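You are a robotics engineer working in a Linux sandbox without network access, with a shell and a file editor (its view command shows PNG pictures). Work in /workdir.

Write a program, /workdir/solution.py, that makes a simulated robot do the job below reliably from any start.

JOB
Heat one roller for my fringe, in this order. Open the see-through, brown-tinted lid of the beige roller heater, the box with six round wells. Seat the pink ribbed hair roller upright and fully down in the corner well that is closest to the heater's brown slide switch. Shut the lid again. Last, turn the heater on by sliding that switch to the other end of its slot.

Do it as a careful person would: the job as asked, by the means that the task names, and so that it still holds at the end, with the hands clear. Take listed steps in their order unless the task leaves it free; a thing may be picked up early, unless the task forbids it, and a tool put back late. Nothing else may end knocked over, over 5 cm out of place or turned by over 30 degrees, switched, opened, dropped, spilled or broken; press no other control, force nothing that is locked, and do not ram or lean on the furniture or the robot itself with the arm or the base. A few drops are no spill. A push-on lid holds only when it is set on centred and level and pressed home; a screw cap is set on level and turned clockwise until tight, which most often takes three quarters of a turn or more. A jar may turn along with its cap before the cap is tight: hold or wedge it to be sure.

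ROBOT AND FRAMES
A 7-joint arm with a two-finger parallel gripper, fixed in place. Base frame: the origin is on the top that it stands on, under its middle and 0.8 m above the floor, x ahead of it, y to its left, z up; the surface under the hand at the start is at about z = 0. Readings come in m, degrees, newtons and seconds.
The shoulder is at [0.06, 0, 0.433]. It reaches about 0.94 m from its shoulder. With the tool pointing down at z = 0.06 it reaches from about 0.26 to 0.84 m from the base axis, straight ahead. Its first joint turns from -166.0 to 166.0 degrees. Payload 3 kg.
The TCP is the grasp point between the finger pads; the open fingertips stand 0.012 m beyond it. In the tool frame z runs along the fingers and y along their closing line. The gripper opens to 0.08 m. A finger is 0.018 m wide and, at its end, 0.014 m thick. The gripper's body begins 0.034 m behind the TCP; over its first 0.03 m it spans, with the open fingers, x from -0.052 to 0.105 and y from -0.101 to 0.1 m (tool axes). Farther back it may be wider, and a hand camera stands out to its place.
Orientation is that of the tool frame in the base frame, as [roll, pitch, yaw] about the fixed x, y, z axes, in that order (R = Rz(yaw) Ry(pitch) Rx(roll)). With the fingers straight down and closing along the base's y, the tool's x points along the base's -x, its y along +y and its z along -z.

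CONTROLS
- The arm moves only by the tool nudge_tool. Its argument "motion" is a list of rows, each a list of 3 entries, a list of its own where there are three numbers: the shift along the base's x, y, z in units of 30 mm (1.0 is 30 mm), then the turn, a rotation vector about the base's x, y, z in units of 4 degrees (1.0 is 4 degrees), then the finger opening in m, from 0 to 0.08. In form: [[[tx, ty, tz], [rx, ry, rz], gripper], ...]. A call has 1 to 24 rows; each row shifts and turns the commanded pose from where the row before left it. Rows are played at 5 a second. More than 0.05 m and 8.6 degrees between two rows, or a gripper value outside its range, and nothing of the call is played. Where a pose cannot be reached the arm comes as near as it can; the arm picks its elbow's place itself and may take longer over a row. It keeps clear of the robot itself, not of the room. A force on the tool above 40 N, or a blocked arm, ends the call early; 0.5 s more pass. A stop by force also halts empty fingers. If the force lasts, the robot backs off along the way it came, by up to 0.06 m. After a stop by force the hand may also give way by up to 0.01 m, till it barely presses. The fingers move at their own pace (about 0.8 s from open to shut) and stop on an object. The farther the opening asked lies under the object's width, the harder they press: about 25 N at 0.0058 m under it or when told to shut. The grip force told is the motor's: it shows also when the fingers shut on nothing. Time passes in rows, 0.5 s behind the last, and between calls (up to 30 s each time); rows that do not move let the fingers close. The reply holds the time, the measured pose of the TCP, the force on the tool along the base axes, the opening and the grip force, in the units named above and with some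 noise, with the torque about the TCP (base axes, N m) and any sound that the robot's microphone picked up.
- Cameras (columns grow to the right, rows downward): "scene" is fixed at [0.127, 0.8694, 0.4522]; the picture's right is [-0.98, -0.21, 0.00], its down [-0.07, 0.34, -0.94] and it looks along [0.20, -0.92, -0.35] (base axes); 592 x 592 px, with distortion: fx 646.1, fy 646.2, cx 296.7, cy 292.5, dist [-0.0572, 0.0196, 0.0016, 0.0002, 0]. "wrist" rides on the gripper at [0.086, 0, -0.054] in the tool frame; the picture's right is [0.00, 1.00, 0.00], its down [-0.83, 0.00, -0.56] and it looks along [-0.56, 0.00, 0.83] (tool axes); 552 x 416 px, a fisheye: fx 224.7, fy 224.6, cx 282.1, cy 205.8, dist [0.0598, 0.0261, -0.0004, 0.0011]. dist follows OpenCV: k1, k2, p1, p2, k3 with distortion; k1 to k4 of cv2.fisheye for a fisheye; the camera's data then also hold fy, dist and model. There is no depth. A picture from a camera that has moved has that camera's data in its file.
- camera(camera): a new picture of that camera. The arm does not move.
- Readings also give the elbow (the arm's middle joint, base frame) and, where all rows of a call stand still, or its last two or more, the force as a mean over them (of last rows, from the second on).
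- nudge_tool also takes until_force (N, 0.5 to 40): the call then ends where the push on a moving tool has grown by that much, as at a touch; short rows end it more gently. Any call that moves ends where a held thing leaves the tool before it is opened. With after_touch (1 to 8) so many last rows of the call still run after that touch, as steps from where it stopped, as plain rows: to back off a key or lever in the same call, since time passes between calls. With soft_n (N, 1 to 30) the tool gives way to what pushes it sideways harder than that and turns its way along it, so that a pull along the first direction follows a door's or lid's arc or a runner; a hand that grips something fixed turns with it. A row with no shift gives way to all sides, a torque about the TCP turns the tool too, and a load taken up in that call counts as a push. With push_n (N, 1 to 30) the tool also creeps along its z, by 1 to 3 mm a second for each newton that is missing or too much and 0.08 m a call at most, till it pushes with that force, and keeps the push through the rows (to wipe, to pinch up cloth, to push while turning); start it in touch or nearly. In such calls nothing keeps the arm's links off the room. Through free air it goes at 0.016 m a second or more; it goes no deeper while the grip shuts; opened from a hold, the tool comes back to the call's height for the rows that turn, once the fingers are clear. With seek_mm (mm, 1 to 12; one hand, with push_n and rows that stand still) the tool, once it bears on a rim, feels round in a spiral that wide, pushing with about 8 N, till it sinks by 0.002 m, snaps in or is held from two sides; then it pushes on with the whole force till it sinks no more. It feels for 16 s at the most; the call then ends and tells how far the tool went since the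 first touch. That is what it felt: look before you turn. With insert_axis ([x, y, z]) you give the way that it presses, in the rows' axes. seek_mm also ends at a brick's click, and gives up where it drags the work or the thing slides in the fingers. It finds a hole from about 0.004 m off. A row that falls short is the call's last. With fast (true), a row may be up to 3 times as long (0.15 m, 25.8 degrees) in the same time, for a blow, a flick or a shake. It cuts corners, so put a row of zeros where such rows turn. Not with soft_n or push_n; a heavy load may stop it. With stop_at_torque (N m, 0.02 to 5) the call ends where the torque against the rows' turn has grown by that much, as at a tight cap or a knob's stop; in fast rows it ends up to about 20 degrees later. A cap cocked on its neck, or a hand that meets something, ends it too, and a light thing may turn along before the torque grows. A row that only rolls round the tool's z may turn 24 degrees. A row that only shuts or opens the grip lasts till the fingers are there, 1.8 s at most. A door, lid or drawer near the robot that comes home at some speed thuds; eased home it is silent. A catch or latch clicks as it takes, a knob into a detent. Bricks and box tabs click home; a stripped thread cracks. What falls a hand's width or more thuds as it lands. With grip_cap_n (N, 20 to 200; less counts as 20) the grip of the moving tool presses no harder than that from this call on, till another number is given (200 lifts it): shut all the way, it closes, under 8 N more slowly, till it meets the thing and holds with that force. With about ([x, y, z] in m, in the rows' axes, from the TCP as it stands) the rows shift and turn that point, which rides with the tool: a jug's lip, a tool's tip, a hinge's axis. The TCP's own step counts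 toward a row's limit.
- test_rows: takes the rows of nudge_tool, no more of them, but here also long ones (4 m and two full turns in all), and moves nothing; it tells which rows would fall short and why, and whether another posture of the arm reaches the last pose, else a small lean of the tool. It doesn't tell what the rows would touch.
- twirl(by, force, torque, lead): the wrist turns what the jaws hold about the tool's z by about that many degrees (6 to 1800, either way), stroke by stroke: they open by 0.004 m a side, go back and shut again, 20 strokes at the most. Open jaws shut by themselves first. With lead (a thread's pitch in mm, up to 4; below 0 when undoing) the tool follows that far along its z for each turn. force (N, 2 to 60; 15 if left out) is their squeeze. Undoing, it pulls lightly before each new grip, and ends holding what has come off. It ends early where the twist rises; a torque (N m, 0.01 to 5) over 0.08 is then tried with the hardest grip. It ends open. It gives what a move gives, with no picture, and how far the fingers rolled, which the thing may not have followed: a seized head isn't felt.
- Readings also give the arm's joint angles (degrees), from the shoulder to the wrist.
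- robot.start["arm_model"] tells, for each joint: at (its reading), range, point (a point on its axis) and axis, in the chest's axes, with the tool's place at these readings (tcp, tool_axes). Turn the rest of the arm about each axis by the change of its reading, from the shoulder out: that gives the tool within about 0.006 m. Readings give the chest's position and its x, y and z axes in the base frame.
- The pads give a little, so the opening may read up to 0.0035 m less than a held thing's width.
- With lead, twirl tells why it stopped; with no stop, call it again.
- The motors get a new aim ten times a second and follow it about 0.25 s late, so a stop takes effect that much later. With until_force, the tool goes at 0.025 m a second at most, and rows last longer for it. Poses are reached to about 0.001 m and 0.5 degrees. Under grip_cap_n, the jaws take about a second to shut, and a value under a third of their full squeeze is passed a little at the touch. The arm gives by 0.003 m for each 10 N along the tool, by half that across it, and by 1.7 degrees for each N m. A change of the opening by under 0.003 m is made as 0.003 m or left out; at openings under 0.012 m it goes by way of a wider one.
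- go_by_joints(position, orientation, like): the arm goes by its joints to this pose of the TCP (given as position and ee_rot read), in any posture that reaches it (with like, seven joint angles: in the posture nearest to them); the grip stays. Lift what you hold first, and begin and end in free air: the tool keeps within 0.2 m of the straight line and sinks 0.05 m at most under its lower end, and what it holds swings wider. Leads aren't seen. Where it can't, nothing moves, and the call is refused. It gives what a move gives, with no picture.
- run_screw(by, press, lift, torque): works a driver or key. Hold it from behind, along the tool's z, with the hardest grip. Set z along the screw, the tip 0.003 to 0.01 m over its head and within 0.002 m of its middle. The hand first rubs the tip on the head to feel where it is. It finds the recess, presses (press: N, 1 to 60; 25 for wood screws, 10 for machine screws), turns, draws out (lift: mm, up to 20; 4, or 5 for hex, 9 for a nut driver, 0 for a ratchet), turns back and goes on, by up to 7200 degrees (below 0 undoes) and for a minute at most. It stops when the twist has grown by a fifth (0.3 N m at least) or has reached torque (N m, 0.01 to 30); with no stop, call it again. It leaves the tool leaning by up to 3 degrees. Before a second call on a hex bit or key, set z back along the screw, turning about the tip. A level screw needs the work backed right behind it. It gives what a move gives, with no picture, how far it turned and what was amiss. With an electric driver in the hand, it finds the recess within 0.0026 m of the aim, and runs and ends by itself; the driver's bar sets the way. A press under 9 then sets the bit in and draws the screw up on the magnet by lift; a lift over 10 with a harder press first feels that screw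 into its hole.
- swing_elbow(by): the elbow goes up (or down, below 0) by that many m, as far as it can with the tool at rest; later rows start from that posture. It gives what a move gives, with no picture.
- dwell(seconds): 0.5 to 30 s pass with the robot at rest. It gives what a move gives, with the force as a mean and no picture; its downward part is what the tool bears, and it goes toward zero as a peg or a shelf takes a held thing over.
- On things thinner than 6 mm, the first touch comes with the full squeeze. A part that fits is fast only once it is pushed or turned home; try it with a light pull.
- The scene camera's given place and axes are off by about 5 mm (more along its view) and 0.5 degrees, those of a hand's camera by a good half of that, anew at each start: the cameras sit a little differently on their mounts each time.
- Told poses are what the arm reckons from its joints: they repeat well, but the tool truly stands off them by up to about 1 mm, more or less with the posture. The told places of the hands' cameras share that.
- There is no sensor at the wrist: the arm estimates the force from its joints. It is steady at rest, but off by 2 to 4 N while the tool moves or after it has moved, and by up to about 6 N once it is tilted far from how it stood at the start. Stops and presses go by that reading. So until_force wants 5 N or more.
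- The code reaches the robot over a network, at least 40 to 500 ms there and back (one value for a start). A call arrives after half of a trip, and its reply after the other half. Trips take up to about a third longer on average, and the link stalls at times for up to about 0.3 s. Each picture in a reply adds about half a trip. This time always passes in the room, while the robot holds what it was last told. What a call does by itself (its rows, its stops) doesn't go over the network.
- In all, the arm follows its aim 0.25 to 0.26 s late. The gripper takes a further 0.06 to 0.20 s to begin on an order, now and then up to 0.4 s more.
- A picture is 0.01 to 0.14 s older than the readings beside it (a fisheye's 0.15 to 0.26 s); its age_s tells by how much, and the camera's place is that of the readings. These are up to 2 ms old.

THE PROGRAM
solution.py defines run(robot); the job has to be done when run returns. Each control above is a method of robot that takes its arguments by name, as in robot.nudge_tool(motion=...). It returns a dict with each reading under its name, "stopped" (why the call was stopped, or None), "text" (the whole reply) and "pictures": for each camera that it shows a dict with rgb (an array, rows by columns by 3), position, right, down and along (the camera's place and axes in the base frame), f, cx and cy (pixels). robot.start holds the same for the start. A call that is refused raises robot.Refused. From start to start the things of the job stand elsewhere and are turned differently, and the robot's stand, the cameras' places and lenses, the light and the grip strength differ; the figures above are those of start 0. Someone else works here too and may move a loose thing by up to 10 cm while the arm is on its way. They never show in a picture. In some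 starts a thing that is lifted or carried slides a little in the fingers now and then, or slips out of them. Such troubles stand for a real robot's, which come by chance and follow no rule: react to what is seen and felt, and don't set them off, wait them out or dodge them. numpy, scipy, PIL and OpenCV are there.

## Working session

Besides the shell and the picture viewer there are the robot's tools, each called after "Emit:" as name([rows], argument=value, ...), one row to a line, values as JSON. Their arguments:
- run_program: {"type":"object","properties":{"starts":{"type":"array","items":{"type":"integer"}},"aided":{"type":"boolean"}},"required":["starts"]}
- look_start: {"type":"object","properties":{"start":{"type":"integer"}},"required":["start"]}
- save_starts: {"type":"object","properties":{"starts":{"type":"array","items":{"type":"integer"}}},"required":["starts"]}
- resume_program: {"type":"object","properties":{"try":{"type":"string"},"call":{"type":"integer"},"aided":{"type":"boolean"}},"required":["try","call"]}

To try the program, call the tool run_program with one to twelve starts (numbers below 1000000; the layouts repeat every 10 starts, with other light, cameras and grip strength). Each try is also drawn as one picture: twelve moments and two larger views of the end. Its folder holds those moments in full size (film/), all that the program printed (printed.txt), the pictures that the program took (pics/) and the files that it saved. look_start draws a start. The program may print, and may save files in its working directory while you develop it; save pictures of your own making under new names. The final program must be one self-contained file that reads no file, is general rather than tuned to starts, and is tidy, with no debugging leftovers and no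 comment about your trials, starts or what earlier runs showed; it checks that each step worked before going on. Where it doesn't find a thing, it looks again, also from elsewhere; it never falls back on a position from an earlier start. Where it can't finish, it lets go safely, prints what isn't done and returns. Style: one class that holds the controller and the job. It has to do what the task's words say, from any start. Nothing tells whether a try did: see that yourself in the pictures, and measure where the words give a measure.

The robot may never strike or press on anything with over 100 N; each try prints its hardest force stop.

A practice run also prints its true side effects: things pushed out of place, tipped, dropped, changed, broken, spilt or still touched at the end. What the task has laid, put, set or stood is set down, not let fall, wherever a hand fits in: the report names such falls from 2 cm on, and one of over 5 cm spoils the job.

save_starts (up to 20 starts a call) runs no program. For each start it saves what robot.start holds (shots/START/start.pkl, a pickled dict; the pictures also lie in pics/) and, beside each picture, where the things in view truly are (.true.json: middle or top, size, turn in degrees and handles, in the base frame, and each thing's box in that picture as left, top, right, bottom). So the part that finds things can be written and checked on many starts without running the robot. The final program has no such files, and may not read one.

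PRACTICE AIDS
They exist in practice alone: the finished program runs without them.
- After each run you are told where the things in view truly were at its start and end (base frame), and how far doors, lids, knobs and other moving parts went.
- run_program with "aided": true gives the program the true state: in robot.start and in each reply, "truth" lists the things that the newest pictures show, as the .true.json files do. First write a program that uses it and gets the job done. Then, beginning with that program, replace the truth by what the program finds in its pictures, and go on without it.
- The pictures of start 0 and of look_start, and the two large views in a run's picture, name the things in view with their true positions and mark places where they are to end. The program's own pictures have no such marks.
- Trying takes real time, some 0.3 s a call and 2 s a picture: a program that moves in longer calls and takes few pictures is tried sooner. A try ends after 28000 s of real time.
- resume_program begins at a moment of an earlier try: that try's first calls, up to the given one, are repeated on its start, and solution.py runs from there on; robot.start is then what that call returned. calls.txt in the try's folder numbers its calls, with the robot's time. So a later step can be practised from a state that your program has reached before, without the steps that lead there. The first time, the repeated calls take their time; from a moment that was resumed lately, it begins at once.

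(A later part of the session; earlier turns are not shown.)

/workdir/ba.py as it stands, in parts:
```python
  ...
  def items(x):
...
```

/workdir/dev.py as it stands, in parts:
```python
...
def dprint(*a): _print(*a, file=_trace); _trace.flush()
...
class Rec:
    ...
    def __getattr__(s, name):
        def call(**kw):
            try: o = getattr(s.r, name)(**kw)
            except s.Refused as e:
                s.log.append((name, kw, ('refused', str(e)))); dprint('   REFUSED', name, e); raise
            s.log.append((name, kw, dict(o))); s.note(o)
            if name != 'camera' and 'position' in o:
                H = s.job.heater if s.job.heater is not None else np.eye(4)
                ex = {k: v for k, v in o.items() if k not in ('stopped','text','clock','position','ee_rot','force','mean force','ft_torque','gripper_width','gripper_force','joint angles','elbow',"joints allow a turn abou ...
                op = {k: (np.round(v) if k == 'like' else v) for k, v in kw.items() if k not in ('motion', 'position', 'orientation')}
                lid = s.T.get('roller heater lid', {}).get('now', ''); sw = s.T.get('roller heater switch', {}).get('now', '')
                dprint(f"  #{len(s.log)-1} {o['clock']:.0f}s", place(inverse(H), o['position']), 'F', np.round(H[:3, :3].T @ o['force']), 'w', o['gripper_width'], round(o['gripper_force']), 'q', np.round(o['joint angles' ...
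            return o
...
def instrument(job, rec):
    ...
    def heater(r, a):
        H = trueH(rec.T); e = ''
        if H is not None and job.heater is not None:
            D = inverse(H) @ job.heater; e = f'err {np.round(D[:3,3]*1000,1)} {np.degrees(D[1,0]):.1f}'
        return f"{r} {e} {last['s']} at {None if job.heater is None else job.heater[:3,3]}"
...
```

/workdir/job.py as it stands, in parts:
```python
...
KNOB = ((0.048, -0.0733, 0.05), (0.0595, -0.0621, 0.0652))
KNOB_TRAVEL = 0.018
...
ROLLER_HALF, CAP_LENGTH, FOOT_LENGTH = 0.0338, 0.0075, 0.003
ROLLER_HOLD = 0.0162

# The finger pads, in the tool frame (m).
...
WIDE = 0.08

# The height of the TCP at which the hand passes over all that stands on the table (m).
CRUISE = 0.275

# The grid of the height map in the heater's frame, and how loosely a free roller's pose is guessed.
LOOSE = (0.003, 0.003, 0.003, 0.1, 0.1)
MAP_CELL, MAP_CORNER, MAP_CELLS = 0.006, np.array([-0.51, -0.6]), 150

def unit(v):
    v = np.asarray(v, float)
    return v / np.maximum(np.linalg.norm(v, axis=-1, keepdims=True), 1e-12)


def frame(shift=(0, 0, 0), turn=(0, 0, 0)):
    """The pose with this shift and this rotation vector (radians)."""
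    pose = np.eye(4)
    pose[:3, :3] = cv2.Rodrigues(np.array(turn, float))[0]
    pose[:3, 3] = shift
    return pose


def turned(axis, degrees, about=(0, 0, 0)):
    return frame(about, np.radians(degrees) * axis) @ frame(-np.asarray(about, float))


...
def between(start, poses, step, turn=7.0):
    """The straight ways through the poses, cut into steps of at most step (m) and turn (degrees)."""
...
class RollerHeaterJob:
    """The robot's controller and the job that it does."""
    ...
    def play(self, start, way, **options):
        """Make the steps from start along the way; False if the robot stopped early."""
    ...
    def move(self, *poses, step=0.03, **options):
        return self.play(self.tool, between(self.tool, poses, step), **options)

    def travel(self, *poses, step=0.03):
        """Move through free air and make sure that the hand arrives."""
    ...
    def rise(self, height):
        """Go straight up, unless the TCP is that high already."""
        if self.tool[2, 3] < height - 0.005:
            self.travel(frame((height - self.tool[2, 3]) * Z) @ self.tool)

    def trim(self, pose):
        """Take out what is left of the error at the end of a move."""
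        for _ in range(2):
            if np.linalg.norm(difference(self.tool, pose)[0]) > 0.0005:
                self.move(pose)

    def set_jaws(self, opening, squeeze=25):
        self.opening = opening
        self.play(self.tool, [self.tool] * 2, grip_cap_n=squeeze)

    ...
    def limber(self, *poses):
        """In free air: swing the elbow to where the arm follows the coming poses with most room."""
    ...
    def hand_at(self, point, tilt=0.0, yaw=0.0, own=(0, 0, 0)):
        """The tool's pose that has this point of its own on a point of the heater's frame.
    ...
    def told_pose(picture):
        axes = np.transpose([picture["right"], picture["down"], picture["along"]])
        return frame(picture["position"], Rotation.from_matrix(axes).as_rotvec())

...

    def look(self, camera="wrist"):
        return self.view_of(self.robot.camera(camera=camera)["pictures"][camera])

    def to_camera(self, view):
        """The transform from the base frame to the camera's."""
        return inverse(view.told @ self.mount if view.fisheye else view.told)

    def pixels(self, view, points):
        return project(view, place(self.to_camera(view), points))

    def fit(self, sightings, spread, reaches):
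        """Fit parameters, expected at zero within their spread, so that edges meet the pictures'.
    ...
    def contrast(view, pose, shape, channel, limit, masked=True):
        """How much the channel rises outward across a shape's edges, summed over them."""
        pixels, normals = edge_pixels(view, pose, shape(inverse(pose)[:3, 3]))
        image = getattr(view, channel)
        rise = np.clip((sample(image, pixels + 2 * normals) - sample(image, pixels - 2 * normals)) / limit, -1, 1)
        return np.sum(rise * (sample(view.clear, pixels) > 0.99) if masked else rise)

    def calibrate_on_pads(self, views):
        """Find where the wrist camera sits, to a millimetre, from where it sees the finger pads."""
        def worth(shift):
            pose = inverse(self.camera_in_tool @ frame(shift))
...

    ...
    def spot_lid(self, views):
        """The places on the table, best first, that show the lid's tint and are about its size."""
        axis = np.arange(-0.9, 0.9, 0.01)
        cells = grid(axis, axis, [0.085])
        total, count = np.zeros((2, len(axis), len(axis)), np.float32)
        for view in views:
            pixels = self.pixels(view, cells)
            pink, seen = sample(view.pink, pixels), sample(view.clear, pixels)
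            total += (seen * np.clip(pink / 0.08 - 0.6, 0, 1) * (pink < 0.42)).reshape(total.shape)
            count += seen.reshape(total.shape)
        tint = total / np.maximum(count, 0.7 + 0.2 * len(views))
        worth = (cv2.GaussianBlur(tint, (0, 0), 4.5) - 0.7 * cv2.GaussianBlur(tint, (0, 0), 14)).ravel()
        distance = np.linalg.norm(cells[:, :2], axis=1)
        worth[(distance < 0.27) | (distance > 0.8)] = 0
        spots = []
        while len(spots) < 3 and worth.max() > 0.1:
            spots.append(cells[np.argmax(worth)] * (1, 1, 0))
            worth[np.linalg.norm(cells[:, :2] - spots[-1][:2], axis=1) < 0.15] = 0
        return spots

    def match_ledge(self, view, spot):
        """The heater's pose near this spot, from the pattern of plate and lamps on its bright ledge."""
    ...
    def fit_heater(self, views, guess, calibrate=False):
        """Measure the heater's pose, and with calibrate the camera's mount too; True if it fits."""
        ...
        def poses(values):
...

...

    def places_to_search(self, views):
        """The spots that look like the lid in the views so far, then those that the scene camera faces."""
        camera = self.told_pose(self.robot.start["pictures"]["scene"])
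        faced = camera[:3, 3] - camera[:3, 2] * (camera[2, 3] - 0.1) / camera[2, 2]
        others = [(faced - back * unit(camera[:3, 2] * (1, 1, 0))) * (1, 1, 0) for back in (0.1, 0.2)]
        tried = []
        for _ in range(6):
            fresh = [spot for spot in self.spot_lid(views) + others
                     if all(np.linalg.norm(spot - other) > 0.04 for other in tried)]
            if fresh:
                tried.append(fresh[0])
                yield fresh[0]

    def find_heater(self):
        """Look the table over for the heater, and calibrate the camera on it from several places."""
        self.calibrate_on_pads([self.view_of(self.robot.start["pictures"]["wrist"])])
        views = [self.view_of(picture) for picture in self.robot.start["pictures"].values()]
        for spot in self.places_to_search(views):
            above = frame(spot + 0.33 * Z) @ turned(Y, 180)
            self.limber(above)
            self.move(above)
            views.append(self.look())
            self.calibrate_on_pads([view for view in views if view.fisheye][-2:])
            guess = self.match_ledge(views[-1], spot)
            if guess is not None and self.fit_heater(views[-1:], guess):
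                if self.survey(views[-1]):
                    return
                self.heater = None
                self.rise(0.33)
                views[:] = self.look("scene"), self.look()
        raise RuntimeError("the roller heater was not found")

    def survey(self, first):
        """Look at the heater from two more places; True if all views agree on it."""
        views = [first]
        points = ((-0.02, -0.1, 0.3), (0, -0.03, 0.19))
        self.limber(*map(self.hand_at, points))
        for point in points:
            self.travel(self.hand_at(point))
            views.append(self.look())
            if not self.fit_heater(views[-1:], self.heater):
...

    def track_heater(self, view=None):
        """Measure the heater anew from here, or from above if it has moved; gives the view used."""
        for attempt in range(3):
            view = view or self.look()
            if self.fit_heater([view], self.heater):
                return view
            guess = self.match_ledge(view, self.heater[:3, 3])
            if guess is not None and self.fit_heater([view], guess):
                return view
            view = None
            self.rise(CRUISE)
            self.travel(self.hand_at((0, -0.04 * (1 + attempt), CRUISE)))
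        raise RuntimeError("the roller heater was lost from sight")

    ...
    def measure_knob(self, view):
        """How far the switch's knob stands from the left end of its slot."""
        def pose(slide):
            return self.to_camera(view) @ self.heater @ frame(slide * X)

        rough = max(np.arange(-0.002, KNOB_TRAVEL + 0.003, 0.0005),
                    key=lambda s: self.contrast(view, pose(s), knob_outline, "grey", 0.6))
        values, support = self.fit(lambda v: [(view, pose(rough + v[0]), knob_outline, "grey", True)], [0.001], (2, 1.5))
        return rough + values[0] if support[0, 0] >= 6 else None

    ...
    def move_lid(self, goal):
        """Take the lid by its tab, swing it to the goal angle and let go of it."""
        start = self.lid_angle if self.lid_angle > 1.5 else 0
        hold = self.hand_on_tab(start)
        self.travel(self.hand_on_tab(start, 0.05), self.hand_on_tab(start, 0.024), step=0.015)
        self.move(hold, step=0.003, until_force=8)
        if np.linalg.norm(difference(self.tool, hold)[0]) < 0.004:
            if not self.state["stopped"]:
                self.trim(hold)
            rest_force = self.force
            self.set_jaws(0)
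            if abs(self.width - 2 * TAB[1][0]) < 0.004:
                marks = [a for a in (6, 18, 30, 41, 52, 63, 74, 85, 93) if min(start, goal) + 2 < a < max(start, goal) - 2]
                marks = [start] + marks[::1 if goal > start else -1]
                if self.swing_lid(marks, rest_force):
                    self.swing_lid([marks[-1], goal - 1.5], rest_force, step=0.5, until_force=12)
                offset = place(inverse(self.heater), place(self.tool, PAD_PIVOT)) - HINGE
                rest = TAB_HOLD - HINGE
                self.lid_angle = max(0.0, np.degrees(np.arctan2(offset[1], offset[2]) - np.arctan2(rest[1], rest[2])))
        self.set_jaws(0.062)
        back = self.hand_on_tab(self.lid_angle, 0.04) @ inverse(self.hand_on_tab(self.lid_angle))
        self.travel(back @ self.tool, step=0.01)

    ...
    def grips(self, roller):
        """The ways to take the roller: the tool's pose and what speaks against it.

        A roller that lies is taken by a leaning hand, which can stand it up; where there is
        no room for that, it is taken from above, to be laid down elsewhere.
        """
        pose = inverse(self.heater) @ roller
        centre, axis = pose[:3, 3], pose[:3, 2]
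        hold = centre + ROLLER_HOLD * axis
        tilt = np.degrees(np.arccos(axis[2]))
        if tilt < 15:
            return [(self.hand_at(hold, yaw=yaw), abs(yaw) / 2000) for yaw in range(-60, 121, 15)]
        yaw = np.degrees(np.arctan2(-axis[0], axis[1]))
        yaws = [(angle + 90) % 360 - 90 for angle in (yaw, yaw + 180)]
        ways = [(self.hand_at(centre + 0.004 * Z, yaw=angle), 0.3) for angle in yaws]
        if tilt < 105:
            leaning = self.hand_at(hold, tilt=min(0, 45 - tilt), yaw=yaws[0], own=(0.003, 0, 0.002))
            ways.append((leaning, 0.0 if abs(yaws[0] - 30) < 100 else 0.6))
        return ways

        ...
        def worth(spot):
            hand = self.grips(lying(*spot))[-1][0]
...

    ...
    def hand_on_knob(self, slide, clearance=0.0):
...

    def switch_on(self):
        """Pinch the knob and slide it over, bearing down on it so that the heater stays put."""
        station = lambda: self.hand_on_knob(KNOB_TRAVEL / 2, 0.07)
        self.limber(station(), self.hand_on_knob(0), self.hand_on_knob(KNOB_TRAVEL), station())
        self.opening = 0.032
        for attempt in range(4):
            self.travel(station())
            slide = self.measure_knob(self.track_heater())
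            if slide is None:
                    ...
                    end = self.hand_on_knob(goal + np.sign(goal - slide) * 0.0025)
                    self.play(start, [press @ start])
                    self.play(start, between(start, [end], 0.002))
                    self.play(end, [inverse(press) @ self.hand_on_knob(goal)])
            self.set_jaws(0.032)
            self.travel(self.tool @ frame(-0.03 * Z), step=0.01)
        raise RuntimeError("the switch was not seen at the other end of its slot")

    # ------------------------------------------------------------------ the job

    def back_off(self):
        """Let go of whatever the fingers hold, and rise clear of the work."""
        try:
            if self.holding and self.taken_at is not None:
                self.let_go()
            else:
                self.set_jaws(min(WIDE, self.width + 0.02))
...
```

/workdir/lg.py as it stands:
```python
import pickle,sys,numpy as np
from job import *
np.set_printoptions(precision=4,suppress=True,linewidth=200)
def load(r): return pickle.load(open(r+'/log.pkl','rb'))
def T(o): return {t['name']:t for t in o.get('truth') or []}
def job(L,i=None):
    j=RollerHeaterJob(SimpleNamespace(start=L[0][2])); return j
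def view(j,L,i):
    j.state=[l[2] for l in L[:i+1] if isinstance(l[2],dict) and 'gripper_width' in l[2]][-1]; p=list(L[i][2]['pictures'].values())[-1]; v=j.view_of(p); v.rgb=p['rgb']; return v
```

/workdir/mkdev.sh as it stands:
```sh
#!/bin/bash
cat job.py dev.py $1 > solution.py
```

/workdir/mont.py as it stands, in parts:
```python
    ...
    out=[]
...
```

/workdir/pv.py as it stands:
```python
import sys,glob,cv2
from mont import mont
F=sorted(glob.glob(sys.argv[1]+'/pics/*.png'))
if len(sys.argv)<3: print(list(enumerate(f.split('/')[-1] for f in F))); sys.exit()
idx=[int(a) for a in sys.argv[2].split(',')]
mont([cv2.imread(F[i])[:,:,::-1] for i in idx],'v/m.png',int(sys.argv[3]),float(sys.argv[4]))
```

```bash
cd /workdir && cat > t7.py <<'EOF'
from lg import *
import glob
for d in sorted(glob.glob('runs/'+sys.argv[1]+'*')):
    L=load(d); seq={}
    for i,(n,k,o) in enumerate(L):
        if not isinstance(o,dict): continue
        for name,t in T(o).items():
            if 'centre' not in t or name in('roller heater lid','roller heater switch'): continue
            c=np.array(t['centre'])
            if name=='pink hair roller' and c[2]>0.036: continue
            s=seq.setdefault(name,[])
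            if not s or np.linalg.norm(c-s[-1][1])>0.004: s.append((i,c))
    print(d[-11:],{k:v for k,v in seq.items() if len(v)>1})
EOF
python3 t7.py 009; python3 t7.py 010; sed -e 's/q \[[^]]*\]//' runs/010_start11/trace.txt | cut -c1-150 | grep -B9 pick_roller; python3 pv.py runs/010_start18 | tail -8
```

```text
/009_start0 {}
/009_start2 {}
/009_start3 {}
/009_start5 {}
/009_start6 {}
/009_start7 {}
/009_start8 {}
/009_start9 {}
010_start10 {}
010_start11 {}
010_start12 {}
010_start13 {}
010_start14 {}
010_start15 {}
010_start16 {}
010_start17 {}
010_start18 {}
010_start19 {}
  #47 75s [-0.0945 -0.1479  0.1053] F [ 1. -1. -0.] w 0.0598 0  100.0 0.0   
  #48 76s [-0.0959 -0.1481  0.105 ] F [ 1. -2.  0.] w 0.0598 0  100.0 0.0   
  #49 79s [-0.0958 -0.1488  0.0483] F [ 1. -2. -0.] w 0.0598 0  100.0 0.0 {'until_force': 7}  
  #50 80s [-0.095  -0.1477  0.0497] F [ 1. -2. -0.] w 0.0598 0  100.0 0.0   
  #51 81s [-0.0958 -0.1487  0.0497] F [ 1. -1.  1.] w 0.0598 0  100.0 0.0   
  #52 82s [-0.0955 -0.1485  0.0497] F [ 1. -1.  1.] w 0.0319 34  100.0 0.0 {'grip_cap_n': 40}  
  #53 84s [-0.0954 -0.1491  0.0646] F [-0. -1. -1.] w 0.0319 34  100.0 0.0   
fit_roller [0.2s] ('c [0.3712 0.3695 0.0391] ax [-0.01   0.019  1.   ] errH [-1.2 -2.3 -0.9] tilt 0', 0.92)
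roller_in_hand [0.7s] c [-0.0004 -0.      0.0269] ax [ 0.02   0.001 -1.   ]
pick_roller [1.5s] c [-0.0004 -0.      0.0269] ax [ 0.02   0.001 -1.   ]
[(0, '000_scene.png'), (1, '000_wrist.png'), (2, '002_wrist.png'), (3, '005_wrist.png'), (4, '007_wrist.png'), (5, '009_wrist.png'), (6, '037_wrist.png'), (7, '044_wrist.png'), (8, '047_wrist.png'), (9, '049_wrist.png'), (10, '051_wrist.png'), (11, '054_wrist.png'), (12, '063_wrist.png'), (13, '070_wrist.png'), (14, '075_wrist.png'), (15, '085_wrist.png'), (16, '087_wrist.png'), (17, '090_wrist.png'), (18, '117_wrist.png'), (19, '119_wrist.png'), (20, '133_wrist.png'), (21, '135_wrist.png'), (22, '137_wrist.png'), (23, '139_wrist.png')]
```

```bash
cd /workdir && cat > t8.py <<'EOF'
from lg import *
import glob
from PIL import Image
tiles=[]
for d in ['runs/010_start18','runs/010_start12','runs/009_start0']:
    L=load(d); j=job(L)
    idx=[i for i,l in enumerate(L) if l[0]=='camera']
    for i in (idx[-5:-1] if '18' in d else idx[-3:-1] if '010' in d else idx[-2:]):
        v=view(j,L,i); c=np.array(T(L[i][2])['roller heater switch']['centre'])
        p=j.pixels(v,c[None])[0].astype(int)
        tiles.append(cv2.resize(v.rgb[p[1]-25:p[1]+25,p[0]-40:p[0]+40],None,fx=4,fy=4,interpolation=cv2.INTER_CUBIC))
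Image.fromarray(np.vstack([np.hstack(tiles[:4]),np.hstack(tiles[4:])])).save('v/k.png')
EOF
python3 t8.py
```

```text
(no output)
```

View /workdir/v/k.png

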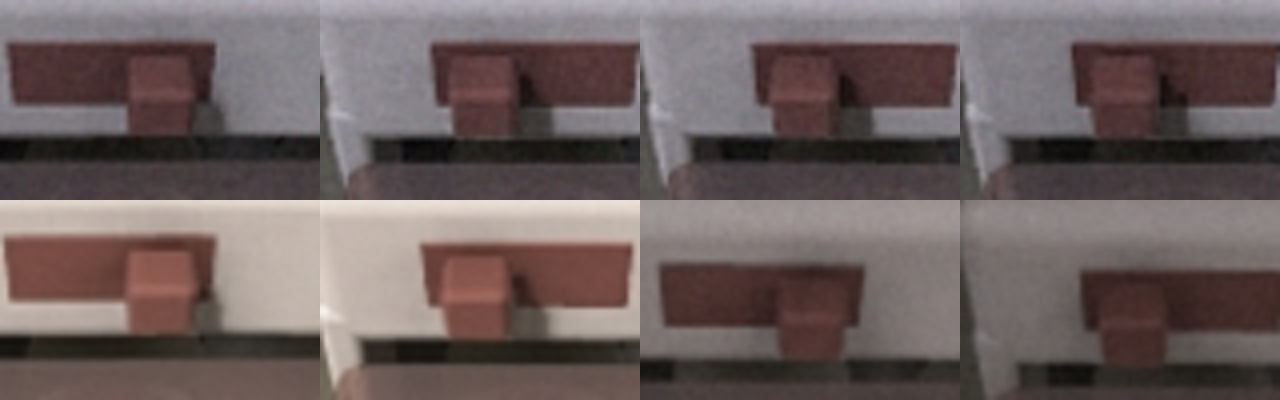

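```bash
cd /workdir && cat > t9.py <<'EOF'
from lg import *
import glob,re,job as J
res={}
for d in sorted(glob.glob('runs/009_*')+glob.glob('runs/010_*')):
    L=load(d); j=job(L); tr=open(d+'/trace.txt').read()
    m=re.findall(r'survey \[.*?\] \(array\((\[.*?\])\), array\((\[.*?\])\)',tr)[-1]; j.mount=frame(eval(m[0]),eval(m[1]))
    for i,l in enumerate(L):
        if l[0]!='camera' or 'wrist' not in l[2]['pictures'] or i<60: continue
        st=[x[2] for x in L[:i] if isinstance(x[2],dict) and 'gripper_width' in x[2]][-1]
        if abs(st['gripper_width']-0.032)>0.002 or st['gripper_force']>5: continue
        v=view(j,L,i); t=T(l[2]); c=t['hot roller heater']['centre']; j.heater=frame((c[0],c[1],0))@turned(Z,-135); j.lid_angle=0
        assert j.fit_heater([v],j.heater)
        def pose(s): return j.to_camera(v)@j.heater@frame(s*X)
        for ch0,lim,ch in (('grey',0.6,'grey'),('not_pink',0.3,'not_pink'),('not_pink',0.3,'colour')):
            rough=max(np.arange(-0.002,0.021,0.0005),key=lambda s:j.contrast(v,pose(s),knob_outline,ch0,lim))
            val,sup=j.fit(lambda x:[(v,pose(rough+x[0]),knob_outline,ch,True)],[0.001],(2,1.5))
            res.setdefault((ch0,ch),[]).append((1000*(rough+val[0]-t['roller heater switch']['now']),sup[0,0]))
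for k,r in res.items():
    r=np.array(r); print(k,len(r),'err mean %.2f sd %.2f max %.2f'%(r[:,0].mean(),r[:,0].std(),np.abs(r[:,0]).max()),'support',np.sort(r[:,1])[:8])
EOF
python3 t9.py
```

```text
('grey', 'grey') 37 err mean -0.19 sd 0.26 max 1.22 support [ 4.  4.  6.  7.  9.  9. 10. 11.]
('not_pink', 'not_pink') 37 err mean -0.00 sd 0.19 max 0.55 support [ 6.  8. 10. 10. 10. 10. 10. 11.]
('not_pink', 'colour') 37 err mean -0.04 sd 0.13 max 0.33 support [ 8.  9. 10. 11. 11. 12. 12. 12.]
```

```bash
cd /workdir && python3 - <<'EOF'
s=open('job.py').read()
def rep(a,b):
    global s
    assert s.count(a)==1,(s.count(a),a)
    s=s.replace(a,b)
rep('''    def look(self, camera="wrist"):
''','''    def look(self, camera="wrist"):
        """A new view, taken once the arm has come to rest."""
        self.state = self.robot.dwell(seconds=0.5)
''')
rep('''        distance = np.linalg.norm(cells[:, :2], axis=1)
        worth[(distance < 0.27) | (distance > 0.8)] = 0
''','''        distance = np.linalg.norm(cells[:, :2], axis=1)
        worth[(distance < 0.3) | (distance > 0.8) | (cells[:, 0] < -0.1)] = 0
''')
old=s[s.index("    def places_to_search"):s.index("    def track_heater")]
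new='''    def places_to_search(self, views):
        """The spots that look like the lid in the views so far, then those that the scene camera faces."""
        camera = self.told_pose(self.robot.start["pictures"]["scene"])
        faced = camera[:3, 3] - camera[:3, 2] * (camera[2, 3] - 0.1) / camera[2, 2]
        others = [(faced - back * unit(camera[:3, 2] * (1, 1, 0))) * (1, 1, 0) for back in (0.1, 0.2)]
        tried = []
        for _ in range(6):
            fresh = [spot for spot in self.spot_lid(views) + others
                     if all(np.linalg.norm(spot - other) > 0.04 for other in tried)]
            if fresh:
                tried.append(fresh[0])
                yield fresh[0]

    def find_heater(self):
        """Look the table over for the heater, and calibrate the camera on it from several places."""
        self.heater, self.opening = None, WIDE
        self.rise(SEARCH_HEIGHT)
        self.calibrate_on_pads([self.look()])
        views = [self.look("scene"), self.look()]
        for spot in self.places_to_search(views):
            above = frame(spot + SEARCH_HEIGHT * Z) @ turned(Y, 180)
            self.limber(above)
            self.move(above)
            views.append(self.look())
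            self.calibrate_on_pads(views[1:][-2:])
            guess = self.match_ledge(views[-1], spot)
            if guess is not None and self.fit_heater(views[-1:], guess):
                self.survey(views[-1])
                return
        raise RuntimeError("the roller heater was not found")

    def survey(self, first):
        """Make sure of the heater from two more places, and refine the camera's mount on all three views."""
        views = [first]
        points = ((-0.02, -0.1, 0.3), (0, -0.03, 0.19))
        self.limber(*map(self.hand_at, points))
        for point in points:
            self.travel(self.hand_at(point))
            views.append(self.look())
            if not self.fit_heater(views[-1:], self.heater):
                raise RuntimeError("what looked like the roller heater was not seen again")
        self.fit_heater(views, self.heater, calibrate=True)

'''
s=s.replace(old,new)
rep('''        self.calibrate_on_pads([self.look()])
        views = [self.look("scene"), self.look()]
''','''        views = [self.look("scene"), self.look()]
        self.calibrate_on_pads(views[1:])
''')
rep('''# The height of the TCP at which the hand passes over all that stands on the table (m).
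CRUISE = 0.275

# The grid of the height map in the heater's frame, and how loosely a free roller's pose is guessed.
LOOSE = (0.003, 0.003, 0.003, 0.1, 0.1)
MAP_CELL''','''# Heights of the TCP (m): to search from, and to pass over all that stands on the table.
SEARCH_HEIGHT, CRUISE = 0.33, 0.275

# How loosely a free roller's pose is guessed: x, y, z (m) and two tilts (radians).
LOOSE = (0.003, 0.003, 0.003, 0.1, 0.1)

# The grid of the height map, in the heater's frame.
MAP_CELL''')
rep('''knob_outline, "grey", 0.6))''','''knob_outline, "not_pink", 0.3))''')
rep('''knob_outline, "grey", True)]''','''knob_outline, "colour", True)]''')
rep('''ROLLER_HOLD = 0.0162
''','''UPRIGHT_HOLD, LEANING_HOLD = 0.011, 0.0162
''')
rep('''        hold = centre + ROLLER_HOLD * axis
''','')
rep('''self.hand_at(hold, yaw=yaw), abs(yaw)''','''self.hand_at(centre + UPRIGHT_HOLD * axis, yaw=yaw), abs(yaw)''')
rep('''self.hand_at(hold, tilt=min''','''self.hand_at(centre + LEANING_HOLD * axis, tilt=min''')
rep("rest_force, step=0.5, until_force=12","rest_force, step=0.25, until_force=12")
old=s[s.index("    def switch_on"):s.index("    # ------------------------------------------------------------------ the job")]
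new='''    def slide_knob(self, slide, press):
        """Pinch the knob and slide it over, bearing down on it by press (m) so that the heater stays put."""
        self.travel(self.hand_on_knob(slide, 0.02), step=0.015)
        self.trim(self.hand_on_knob(slide, 0.02))
        if self.move(self.hand_on_knob(slide), step=0.002, until_force=7):
            self.set_jaws(0, 30)
            if abs(self.width - (KNOB[1][0] - KNOB[0][0])) < 0.004:
                sense = np.sign(self.knob_goal - slide)
                start, end, eased = (self.hand_on_knob(s) for s in (slide, *(self.knob_goal + sense * np.array([0.0035, 0.0015]))))
                self.play(start, [frame(-press * Z) @ start])
                self.play(start, between(start, [end], 0.002))
                self.play(end, [frame(press * Z) @ eased])
        self.set_jaws(0.032)
        self.travel(self.tool @ frame(-0.03 * Z), step=0.01)

    def switch_on(self):
        """Slide the knob until it is seen at the end of its slot where it did not stand at first."""
        self.opening = 0.032
        self.rise(0.16)
        self.limber(self.hand_on_knob(0, 0.07), self.hand_on_knob(0), self.hand_on_knob(KNOB_TRAVEL))
        for attempt in range(4):
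            self.travel(self.hand_on_knob(KNOB_TRAVEL / 2, 0.07 + 0.005 * attempt))
            slide = self.measure_knob(self.track_heater())
            if slide is None:
                continue
            if self.knob_goal is None:
                self.knob_goal = KNOB_TRAVEL if slide < KNOB_TRAVEL / 2 else 0.0
            if abs(slide - self.knob_goal) < 0.0003 * (attempt + 1):
                return
            self.slide_knob(np.clip(slide, 0, KNOB_TRAVEL), 0.0025 + 0.001 * attempt)
        raise RuntimeError("the switch was not seen at the other end of its slot")

'''
s=s.replace(old,new)
rep("if abs(slide - self.knob_goal) < 0.0003 * (attempt + 1):","if abs(slide - self.knob_goal) < max(0.0006, 0.0004 * attempt):")
open('job.py','w').write(s)
EOF
cat > drop.py <<'EOF'

# dev only: let the roller fall at a chosen point of the carry, to exercise the recovery
_run = run
def run(robot):
    rec = Rec(robot); job = RollerHeaterJob(rec); rec.job = job; instrument(job, rec)
    n = [0]; c0 = job.carry
    k = int(abs(robot.start['position'][0]) * 1e4 + abs(robot.start['position'][1]) * 1e4) % len(WHEN)
    def carry(*poses, **kw):
        n[0] += 1
        if n[0] == WHEN[k]:
            dprint('DROP at carry', n[0])
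            way = between(job.tool, poses[-1:], 0.02); way = way[:max(1, int(len(way) * 0.6))]; start = job.tool
            job.play(start, way[:-1] or [start]); job.opening = 0.05; job.play(job.tool, [job.tool]); job.opening = 0; job.play(job.tool, [job.tool] * 2)
            return False
        return c0(*poses, **kw)
    job.carry = carry
    try: job.run()
    except Exception: traceback.print_exc(file=__import__('sys').stdout)
    finally: pickle.dump(rec.log, open('log.pkl', 'wb'))
WHEN = [3, 6, 7]
EOF
sed -i "s/if name != 'camera' and 'position' in o:/if name not in ('camera', 'dwell') and 'position' in o:/" dev.py
./mkdev.sh drop.py
```

```text
(no output)
```

Emit:
run_program(starts=[20,21,22,24], aided=true)

```text
start 20: the program ran to its end; ended at 183 s after 127 calls; force stops 0; side effects: none; picture: runs/011_start20/film.png
truly, at the start (base frame, m): roller heater lid middle [0.425, 0.183, 0.097], turned to -0.0 degrees (shut 0.0, open 100.0); pink hair roller middle [0.342, 0.398, 0.035], turned -92.0 degrees; front right roller well top [0.36, 0.161, 0.03], turned -135.0 degrees; roller heater switch middle [0.326, 0.206, 0.062], slid to 0.0 (shut 0.0, open 0.018); toothbrush head middle [0.508, 0.418, 0.193], turned -135.0 degrees; toothbrush button middle [0.498, 0.428, 0.104], slid to -0.0 (shut 0.0, open 0.002); lid middle [0.424, 0.46, 0.048], turned -125.0 degrees; electric toothbrush middle [0.509, 0.417, 0.084], turned -135.0 degrees; body butter jar middle [0.424, 0.46, 0.025], turned -125.0 degrees; hot roller heater middle [0.412, 0.196, 0.028], turned -135.0 degrees
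truly, at the end (base frame, m): roller heater lid middle [0.425, 0.182, 0.097], turned to -0.0 degrees (shut 0.0, open 100.0); pink hair roller middle [0.361, 0.159, 0.065], turned -126.0 degrees; front right roller well top [0.36, 0.16, 0.03], turned -135.0 degrees; roller heater switch middle [0.313, 0.192, 0.062], slid to 0.018 (shut 0.0, open 0.018); hot roller heater middle [0.412, 0.195, 0.028], turned -135.0 degrees; toothbrush head middle [0.508, 0.418, 0.193], turned -135.0 degrees; hand mirror middle [0.206, 0.218, 0.006], turned -93.0 degrees; toothbrush button middle [0.498, 0.428, 0.104], slid to -0.0 (shut 0.0, open 0.002); hot roller heater cord middle [0.421, 0.039, 0.031]; electric toothbrush middle [0.509, 0.417, 0.084], turned -135.0 degrees; hot roller heater plug middle [0.546, 0.02, 0.24], turned -135.0 degrees; lid middle [0.424, 0.46, 0.048], turned -125.0 degrees; body butter jar middle [0.424, 0.46, 0.025], turned -125.0 degrees; small spray bottle trigger middle [0.328, -0.089, 0.18], turned to -0.0 degrees (shut 0.0, open 20.0); toothbrush charger cord middle [0.665, 0.269, 0.025]; small spray bottle middle [0.315, -0.117, 0.112], turned -115.0 degrees
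truly, parts that move: roller heater lid turns from 0 (shut) to 100 (open) degrees: -0 at the start, -0 to 100 on the way, -0 at the end; roller heater switch slides from 0 (shut) to 18 (open) mm: 0 at the start, 0 to 18 on the way, 18 at the end; toothbrush button slides from 0 (shut) to 2 (open) mm: -0 at the start, -0 to -0 on the way, -0 at the end; small spray bottle trigger turns from 0 (shut) to 20 (open) degrees: -0 at the start, -0 to -0 on the way, -0 at the end; cleaner start key slides from 0 (shut) to 2 (open) mm: -0 at the start, -0 to -0 on the way, -0 at the end; jewelry cleaner lid turns from 0 (shut) to 104 (open) degrees: -0 at the start, -0 to -0 on the way, -0 at the end
Done: the roller is in its well, the lid is shut and the heater is on.

start 21: the program ran to its end; ended at 176 s after 126 calls; force stops 0; side effects: none; picture: runs/011_start21/film.png
truly, at the start (base frame, m): roller heater lid middle [0.425, 0.183, 0.097], turned to -0.0 degrees (shut 0.0, open 100.0); pink hair roller middle [0.373, 0.367, 0.035], turned 137.0 degrees; front right roller well top [0.36, 0.161, 0.03], turned -135.0 degrees; roller heater switch middle [0.326, 0.206, 0.062], slid to 0.0 (shut 0.0, open 0.018); toothbrush head middle [0.508, 0.418, 0.193], turned -135.0 degrees; toothbrush button middle [0.498, 0.428, 0.104], slid to -0.0 (shut 0.0, open 0.002); electric toothbrush middle [0.509, 0.417, 0.084], turned -135.0 degrees; lid middle [0.424, 0.46, 0.048], turned -125.0 degrees; hot roller heater middle [0.412, 0.196, 0.028], turned -135.0 degrees; body butter jar middle [0.424, 0.46, 0.025], turned -125.0 degrees; toothbrush charger plug middle [0.58, 0.054, 0.24], turned -135.0 degrees; hot roller heater plug middle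 [0.546, 0.02, 0.24], turned -135.0 degrees; hand mirror middle [0.206, 0.218, 0.006], turned -93.0 degrees; toothbrush charger middle [0.651, 0.354, 0.017], turned -135.0 degrees; hot roller heater cord middle [0.421, 0.039, 0.031]; toothbrush charger cord middle [0.665, 0.269, 0.025]
truly, at the end (base frame, m): roller heater lid middle [0.425, 0.181, 0.097], turned to -0.0 degrees (shut 0.0, open 100.0); pink hair roller middle [0.358, 0.16, 0.065], turned 152.0 degrees; front right roller well top [0.359, 0.159, 0.03], turned -135.0 degrees; roller heater switch middle [0.313, 0.192, 0.062], slid to 0.018 (shut 0.0, open 0.018); hot roller heater middle [0.411, 0.195, 0.028], turned -135.0 degrees; toothbrush head middle [0.508, 0.418, 0.193], turned -135.0 degrees; hand mirror middle [0.206, 0.218, 0.006], turned -93.0 degrees; toothbrush button middle [0.498, 0.428, 0.104], slid to -0.0 (shut 0.0, open 0.002); hot roller heater cord middle [0.421, 0.039, 0.031]; electric toothbrush middle [0.509, 0.417, 0.084], turned -135.0 degrees; hot roller heater plug middle [0.546, 0.02, 0.24], turned -135.0 degrees; lid middle [0.424, 0.46, 0.048], turned -125.0 degrees; toothbrush charger plug middle [0.58, 0.054, 0.24], turned -135.0 degrees; body butter jar middle [0.424, 0.46, 0.025], turned -125.0 degrees; small spray bottle trigger middle [0.328, -0.089, 0.18], turned to -0.0 degrees (shut 0.0, open 20.0); toothbrush charger cord middle [0.665, 0.269, 0.025]
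truly, parts that move: roller heater lid turns from 0 (shut) to 100 (open) degrees: -0 at the start, -0 to 100 on the way, -0 at the end; roller heater switch slides from 0 (shut) to 18 (open) mm: 0 at the start, 0 to 18 on the way, 18 at the end; toothbrush button slides from 0 (shut) to 2 (open) mm: -0 at the start, -0 to -0 on the way, -0 at the end; small spray bottle trigger turns from 0 (shut) to 20 (open) degrees: -0 at the start, -0 to -0 on the way, -0 at the end; cleaner start key slides from 0 (shut) to 2 (open) mm: -0 at the start, -0 to -0 on the way, -0 at the end; jewelry cleaner lid turns from 0 (shut) to 104 (open) degrees: -0 at the start, -0 to -0 on the way, -0 at the end
Done: the roller is in its well, the lid is shut and the heater is on.

start 22: the program ran to its end; ended at 254 s after 166 calls; force stops 0; side effects: none; picture: runs/011_start22/film.png
truly, at the start (base frame, m): roller heater lid middle [0.39, 0.218, 0.097], turned to -0.0 degrees (shut 0.0, open 100.0); pink hair roller middle [0.295, 0.383, 0.035], turned -81.0 degrees; front right roller well top [0.325, 0.196, 0.03], turned -135.0 degrees; roller heater switch middle [0.291, 0.241, 0.062], slid to 0.0 (shut 0.0, open 0.018); toothbrush head middle [0.473, 0.454, 0.193], turned -135.0 degrees; toothbrush button middle [0.463, 0.463, 0.104], slid to -0.0 (shut 0.0, open 0.002); electric toothbrush middle [0.474, 0.453, 0.084], turned -135.0 degrees; toothbrush charger plug middle [0.544, 0.089, 0.24], turned -135.0 degrees; hot roller heater plug middle [0.51, 0.056, 0.24], turned -135.0 degrees; lid middle [0.389, 0.495, 0.048], turned -125.0 degrees; hot roller heater middle [0.376, 0.232, 0.028], turned -135.0 degrees; body butter jar middle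 [0.389, 0.495, 0.025], turned -125.0 degrees; hand mirror middle [0.171, 0.253, 0.006], turned -93.0 degrees; hot roller heater cord middle [0.386, 0.074, 0.031]; small spray bottle trigger middle [0.292, -0.053, 0.18], turned to -0.0 degrees (shut 0.0, open 20.0); toothbrush charger cord middle [0.629, 0.304, 0.025]
truly, at the end (base frame, m): roller heater lid middle [0.39, 0.217, 0.097], turned to -0.0 degrees (shut 0.0, open 100.0); pink hair roller middle [0.325, 0.195, 0.065], turned -82.0 degrees; front right roller well top [0.324, 0.195, 0.03], turned -135.0 degrees; roller heater switch middle [0.278, 0.228, 0.062], slid to 0.018 (shut 0.0, open 0.018); hot roller heater middle [0.376, 0.231, 0.028], turned -135.0 degrees; toothbrush head middle [0.473, 0.454, 0.193], turned -135.0 degrees; hand mirror middle [0.171, 0.253, 0.006], turned -93.0 degrees; toothbrush button middle [0.463, 0.463, 0.104], slid to -0.0 (shut 0.0, open 0.002); hot roller heater cord middle [0.386, 0.074, 0.031]; electric toothbrush middle [0.474, 0.453, 0.084], turned -135.0 degrees; lid middle [0.389, 0.495, 0.048], turned -125.0 degrees; body butter jar middle [0.389, 0.495, 0.025], turned -125.0 degrees; small spray bottle trigger middle [0.292, -0.053, 0.18], turned to -0.0 degrees (shut 0.0, open 20.0); toothbrush charger cord middle [0.629, 0.304, 0.025]; small spray bottle middle [0.279, -0.081, 0.112], turned -115.0 degrees; toothbrush charger middle [0.615, 0.389, 0.017], turned -135.0 degrees
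truly, parts that move: roller heater lid turns from 0 (shut) to 100 (open) degrees: -0 at the start, -0 to 100 on the way, -0 at the end; roller heater switch slides from 0 (shut) to 18 (open) mm: 0 at the start, 0 to 18 on the way, 18 at the end; toothbrush button slides from 0 (shut) to 2 (open) mm: -0 at the start, -0 to -0 on the way, -0 at the end; small spray bottle trigger turns from 0 (shut) to 20 (open) degrees: -0 at the start, -0 to -0 on the way, -0 at the end; cleaner start key slides from 0 (shut) to 2 (open) mm: -0 at the start, -0 to -0 on the way, -0 at the end; jewelry cleaner lid turns from 0 (shut) to 104 (open) degrees: -0 at the start, -0 to -0 on the way, -0 at the end
Done: the roller is in its well, the lid is shut and the heater is on.

start 24: the program ran to its end; ended at 272 s after 195 calls; force stops 0; side effects: pressed on mirror wall with the arm or base; picture: runs/011_start24/film.png
truly, at the start (base frame, m): roller heater lid middle [0.425, 0.254, 0.097], turned to -0.0 degrees (shut 0.0, open 100.0); pink hair roller middle [0.366, 0.595, 0.035], turned -99.0 degrees; front right roller well top [0.36, 0.231, 0.03], turned -135.0 degrees; roller heater switch middle [0.326, 0.277, 0.062], slid to 0.0 (shut 0.0, open 0.018); hot roller heater plug middle [0.546, 0.091, 0.24], turned -135.0 degrees; toothbrush charger plug middle [0.58, 0.125, 0.24], turned -135.0 degrees; small spray bottle trigger middle [0.328, -0.018, 0.18], turned to -0.0 degrees (shut 0.0, open 20.0); hot roller heater cord middle [0.421, 0.11, 0.031]; small spray bottle middle [0.315, -0.046, 0.112], turned -115.0 degrees; hot roller heater middle [0.412, 0.267, 0.028], turned -135.0 degrees; toothbrush head middle [0.508, 0.489, 0.193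], turned -135.0 degrees
truly, at the end (base frame, m): roller heater lid middle [0.512, 0.166, 0.122], turned to 100.0 degrees (shut 0.0, open 100.0); pink hair roller middle [0.113, 0.496, 0.017], turned 75.0 degrees; front right roller well top [0.36, 0.231, 0.03], turned -135.0 degrees; roller heater switch middle [0.326, 0.276, 0.062], slid to 0.0 (shut 0.0, open 0.018); lid middle [0.424, 0.53, 0.048], turned -125.0 degrees; toothbrush head middle [0.508, 0.489, 0.193], turned -135.0 degrees; hand mirror middle [0.206, 0.288, 0.006], turned -93.0 degrees; body butter jar middle [0.424, 0.53, 0.025], turned -125.0 degrees; toothbrush button middle [0.498, 0.499, 0.104], slid to -0.0 (shut 0.0, open 0.002); electric toothbrush middle [0.509, 0.488, 0.084], turned -135.0 degrees; hot roller heater middle [0.412, 0.266, 0.028], turned -135.0 degrees
truly, parts that move: roller heater lid turns from 0 (shut) to 100 (open) degrees: -0 at the start, -0 to 100 on the way, 100 at the end; roller heater switch slides from 0 (shut) to 18 (open) mm: 0 at the start, 0 to 0 on the way, 0 at the end; small spray bottle trigger turns from 0 (shut) to 20 (open) degrees: -0 at the start, -0 to -0 on the way, -0 at the end; toothbrush button slides from 0 (shut) to 2 (open) mm: -0 at the start, -0 to -0 on the way, -0 at the end; cleaner start key slides from 0 (shut) to 2 (open) mm: -0 at the start, -0 to -0 on the way, -0 at the end; jewelry cleaner lid turns from 0 (shut) to 104 (open) degrees: -0 at the start, -0 to -0 on the way, -0 at the end; top right drawer slides from 0 (shut) to 410 (open) mm: 0 at the start, 0 to 0 on the way, 0 at the end
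Trouble: the arm does not reach a pose that it needs.
Trouble: the arm does not reach a pose that it needs.
Trouble: the arm does not reach a pose that it needs.
Not done: seat the roller, shut the lid, switch the heater on, check the lid and withdraw.
```

```bash
cd /workdir && grep -c DROP runs/011_*/trace.txt; cut -c1-200 runs/011_start24/trace.txt | sed -n '/DROP/,$p' | sed -e "s/{'like.*/LIKE/" -e 's/ 100.0 0.0//' -e 's/out of reach, approached as far as the arm can/OOR/' | head -60
```

```text
runs/011_start20/trace.txt:1
runs/011_start21/trace.txt:1
runs/011_start22/trace.txt:1
runs/011_start24/trace.txt:1
DROP at carry 6
  #79 117s [ 0.0105 -0.0944  0.1325] F [-0.  0. -0.] w 0.0326 40 q [-77 -31 137 144  61  24  51]   
  #80 118s [ 0.0104 -0.0944  0.1324] F [-0.  0.  0.] w 0.0498 0 q [-77 -31 137 144  61  25  51]   
  #81 120s [ 0.0105 -0.0944  0.1323] F [-0.  0. -0.] w 0.0 29 q [-77 -31 137 144  61  25  51]   
  #82 121s [ 0.011  -0.0947  0.2745] F [-1.  0. -2.] w 0.0795 0 q [-25 -17  78 149  29  38  74]   
limber [0.0s] 
  #83 123s [ 0.0098 -0.0039  0.2752] F [ 0. -0.  0.] w 0.0795 0 q [-34 -13  74 149  22  36  66]   
  #86 126s [ 0.1008 -0.0948  0.2749] F [-1.  0.  0.] w 0.0795 0 q [ -2 -34  62 163  44  44  64]   
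  #89 129s [ 0.0102 -0.175   0.2748] F [-0.  0. -1.] w 0.0795 0 q [-24 -23  87 146  35  41  80]   
  #92 132s [-0.0897 -0.0937  0.2742] F [ 1.  1. -0.] w 0.0795 0 q [-64 -27 112 129  36  46  69]   
fit_roller [0.2s] ('c [0.2969 0.3688 0.0147] ax [-0.7    0.711  0.06 ] errH [-0.4 -0.7 -2.3] tilt 90', 0.98)
fit_roller [0.2s] ('c [0.2969 0.3686 0.0153] ax [ 0.701 -0.708 -0.088] errH [-0.4 -0.5 -1.7] tilt 90', 0.95)
locate_roller [1.0s] c [0.2969 0.3688 0.0147] ax [-0.7    0.711  0.06 ]
map_heights [0.3s] 
  #95 136s [-0.0892 -0.094   0.274 ] F [-1.  1. -1.] w 0.0795 0 q [-59 -35 106 128  46  51  63] LIKE
limber [0.3s] 
  #96 140s [ 0.0099 -0.1546  0.0731] F [-0.  0.  0.] w 0.0595 0 q [-70 -45 140 136  77  28  49]   
fit_roller [0.1s] ('c [0.2955 0.3694 0.0161] ax [-0.705  0.709  0.005] errH [ 0.1 -2.  -0.9] tilt 90', 1.0)
  #99 142s [ 0.0097 -0.1557  0.0749] F [ 0. -1. -1.] w 0.0595 0 q [-70 -45 139 136  77  28  49]   
  #100 145s [ 0.0094 -0.155   0.02  ] F [-1. -0. -0.] w 0.0595 0 q [-74 -54 145 130  86  27  44] {'until_force': 7}  
  #101 146s [ 0.0103 -0.1562  0.0199] F [-1.  0. -1.] w 0.0595 0 q [-74 -54 145 130  86  28  44]   
  #102 147s [ 0.0098 -0.1556  0.0201] F [-0. -0. -1.] w 0.0595 0 q [-74 -54 145 130  86  27  43]   
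  #103 149s [ 0.0098 -0.1556  0.02  ] F [-0. -0. -1.] w 0.0314 39 q [-74 -54 145 130  86  27  43] {'grip_cap_n': 40}  
  #104 150s [ 0.0101 -0.1555  0.0349] F [-1.  0. -2.] w 0.0314 40 q [-72 -52 143 132  84  28  45]   
fit_roller [0.1s] ('c [0.2957 0.3693 0.0304] ax [-0.706  0.708  0.001] errH [-0.1 -1.8 -0.6] tilt 90', 0.94)
fit_roller [0.1s] ('c [0.2955 0.3695 0.0309] ax [ 0.706 -0.708 -0.021] errH [-0.  -2.1 -0.1] tilt 90', 0.92)
roller_in_hand [0.6s] c [ 0.     -0.0001  0.0051] ax [ 1.    -0.001 -0.006]
pick_roller [1.1s] c [ 0.     -0.0001  0.0051] ax [ 1.    -0.001 -0.006]
  #107 154s [ 0.0108 -0.1555  0.1299] F [-1.  1. -2.] w 0.0314 40 q [-61 -38 130 141  67  30  56]   
  #108 156s [ 0.0109 -0.1555  0.1301] F [-1.  0. -2.] w 0.0314 40 q [-51 -49 120 140  78  42  52] LIKE
   REFUSED go_by_joints it found no way there; nothing moved
limber [0.7s] 
  #110 160s [ 0.0402 -0.3801  0.1296] F [-0.  1. -2.] w 0.0314 40 q [-55 -36 144 130  47  27  96]   
  #111 164s [ 0.0397 -0.3791  0.1301] F [-0. -0. -1.] w 0.0314 40 q [-56 -35 145 130  46  27  -8]   
  #112 168s [ 0.0411 -0.3808  0.1299] F [-0.  0.  0.] w 0.0314 40 q [ -57  -35  146  130   45   27 -113]   
  #113 169s [ 0.0397 -0.3794  0.0305] F [-0.  0.  0.] w 0.0314 40 q [ -54  -54  146  120   71   29 -129]   
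  #114 172s [ 0.0403 -0.3805  0.0201] F [-1.  0.  1.] w 0.0314 40 q [ -55  -56  147  119   71   29 -129] {'until_force': 7} {'stopped in row 7': "the force on the tool changed by as much as 
  #115 172s [ 0.0399 -0.3794  0.02  ] F [-1.  2.  6.] w 0.0314 40 q [ -54  -56  146  119   73   30 -130] {'until_force': 7}  
  #116 174s [ 0.0397 -0.3793  0.0199] F [-1. -0.  0.] w 0.0483 0 q [ -54  -56  146  119   73   30 -130] {'grip_cap_n': 25}  
  #117 176s [ 0.0403 -0.3794  0.063 ] F [ 0. -0. -2.] w 0.0483 0 q [ -56  -48  147  124   63   28 -124]   
lay_down [1.4s] [ 0.04 -0.38]
  #118 178s [ 0.0404 -0.3791  0.2742] F [ 0. -0. -2.] w 0.08 0 q [-36 -15 120 134  21  40 -96]   
   REFUSED go_by_joints it found no way there; nothing moved
limber [0.4s] 
  #120 183s [ 0.0404 -0.3071  0.2748] F [-1. -1.  0.] w 0.08 0 q [ -70   -2  146  143    2   36 -209]  {'OOR': 'row 18 (row 18: joint 7 at its end 
  #123 185s [ 0.0469 -0.3122  0.2746] F [-1.  0. -0.] w 0.08 0 q [ -69   -1  146  144    0   35 -209]  {'OOR': 'row 1 (row 1: joint 3, 7 at its end
  #126 188s [ 0.0473 -0.3229  0.2739] F [-0. -1. -1.] w 0.08 0 q [ -68   -2  147  143    1   36 -210]  {'OOR': 'row 1 (row 1: joint 3, 7 at its end
  #129 190s [ 0.0468 -0.3242  0.2739] F [-1. -1. -1.] w 0.08 0 q [ -83   -2  162  142    0   36 -209]  {'OOR': 'row 1 (row 1: joint 3, 7 at its end
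fit_roller [0.3s] ('c [0.1121 0.4968 0.0143] ax [-0.966  0.259 -0.024] errH [ 0.1 -1.2 -2.7] tilt 90', 0.98)
fit_roller [0.2s] ('c [0.1122 0.4968 0.0142] ax [ 0.966 -0.258  0.03 ] errH [-0.  -1.1 -2.8] tilt 90', 1.0)
locate_roller [1.1s] c [0.1122 0.4968 0.0142] ax [ 0.966 -0.258  0.03 ]
map_heights [0.2s] 
limber [0.0s] 
  #132 194s [ 0.0467 -0.325   0.274 ] F [-1. -1. -0.] w 0.0627 0 q [ -83   -2  162  142   -1   36 -209]  {'OOR': 'row 1 (row 1: joint 3, 7 at its e
  #133 195s [ 0.0466 -0.325   0.2738] F [-1. -1. -0.] w 0.0597 0 q [ -83   -2  162  142   -1   36 -209]  {'OOR': 'row 1 (row 1: joint 3, 7 at its e
  #134 196s [ 0.0466 -0.325   0.2738] F [-1. -1. -0.] w 0.0797 0 q [ -83   -2  162  142   -1   36 -209] {'grip_cap_n': 25}  
  #135 198s [ 0.0472 -0.3262  0.3141] F [-1. -0. -0.] w 0.0797 0 q [ -81    3  160  141   -3   42 -207]   
limber [0.3s] 
  #136 202s [-0.0595 -0.181   0.2911] F [ 0.  1. -1.] w 0.0797 0 q [ -23   53   88  130  -63   66 -208]  {'OOR': 'row 9 (row 9: joint 2, 7 at its e
  #139 205s [-0.0366 -0.1845  0.2843] F [ 0.  1. -0.] w 0.0797 0 q [ -25   53   89  134  -64   65 -208]  {'the forearm leant on something, up to 15 N': '', 'hardest press of base, trunk or a
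```

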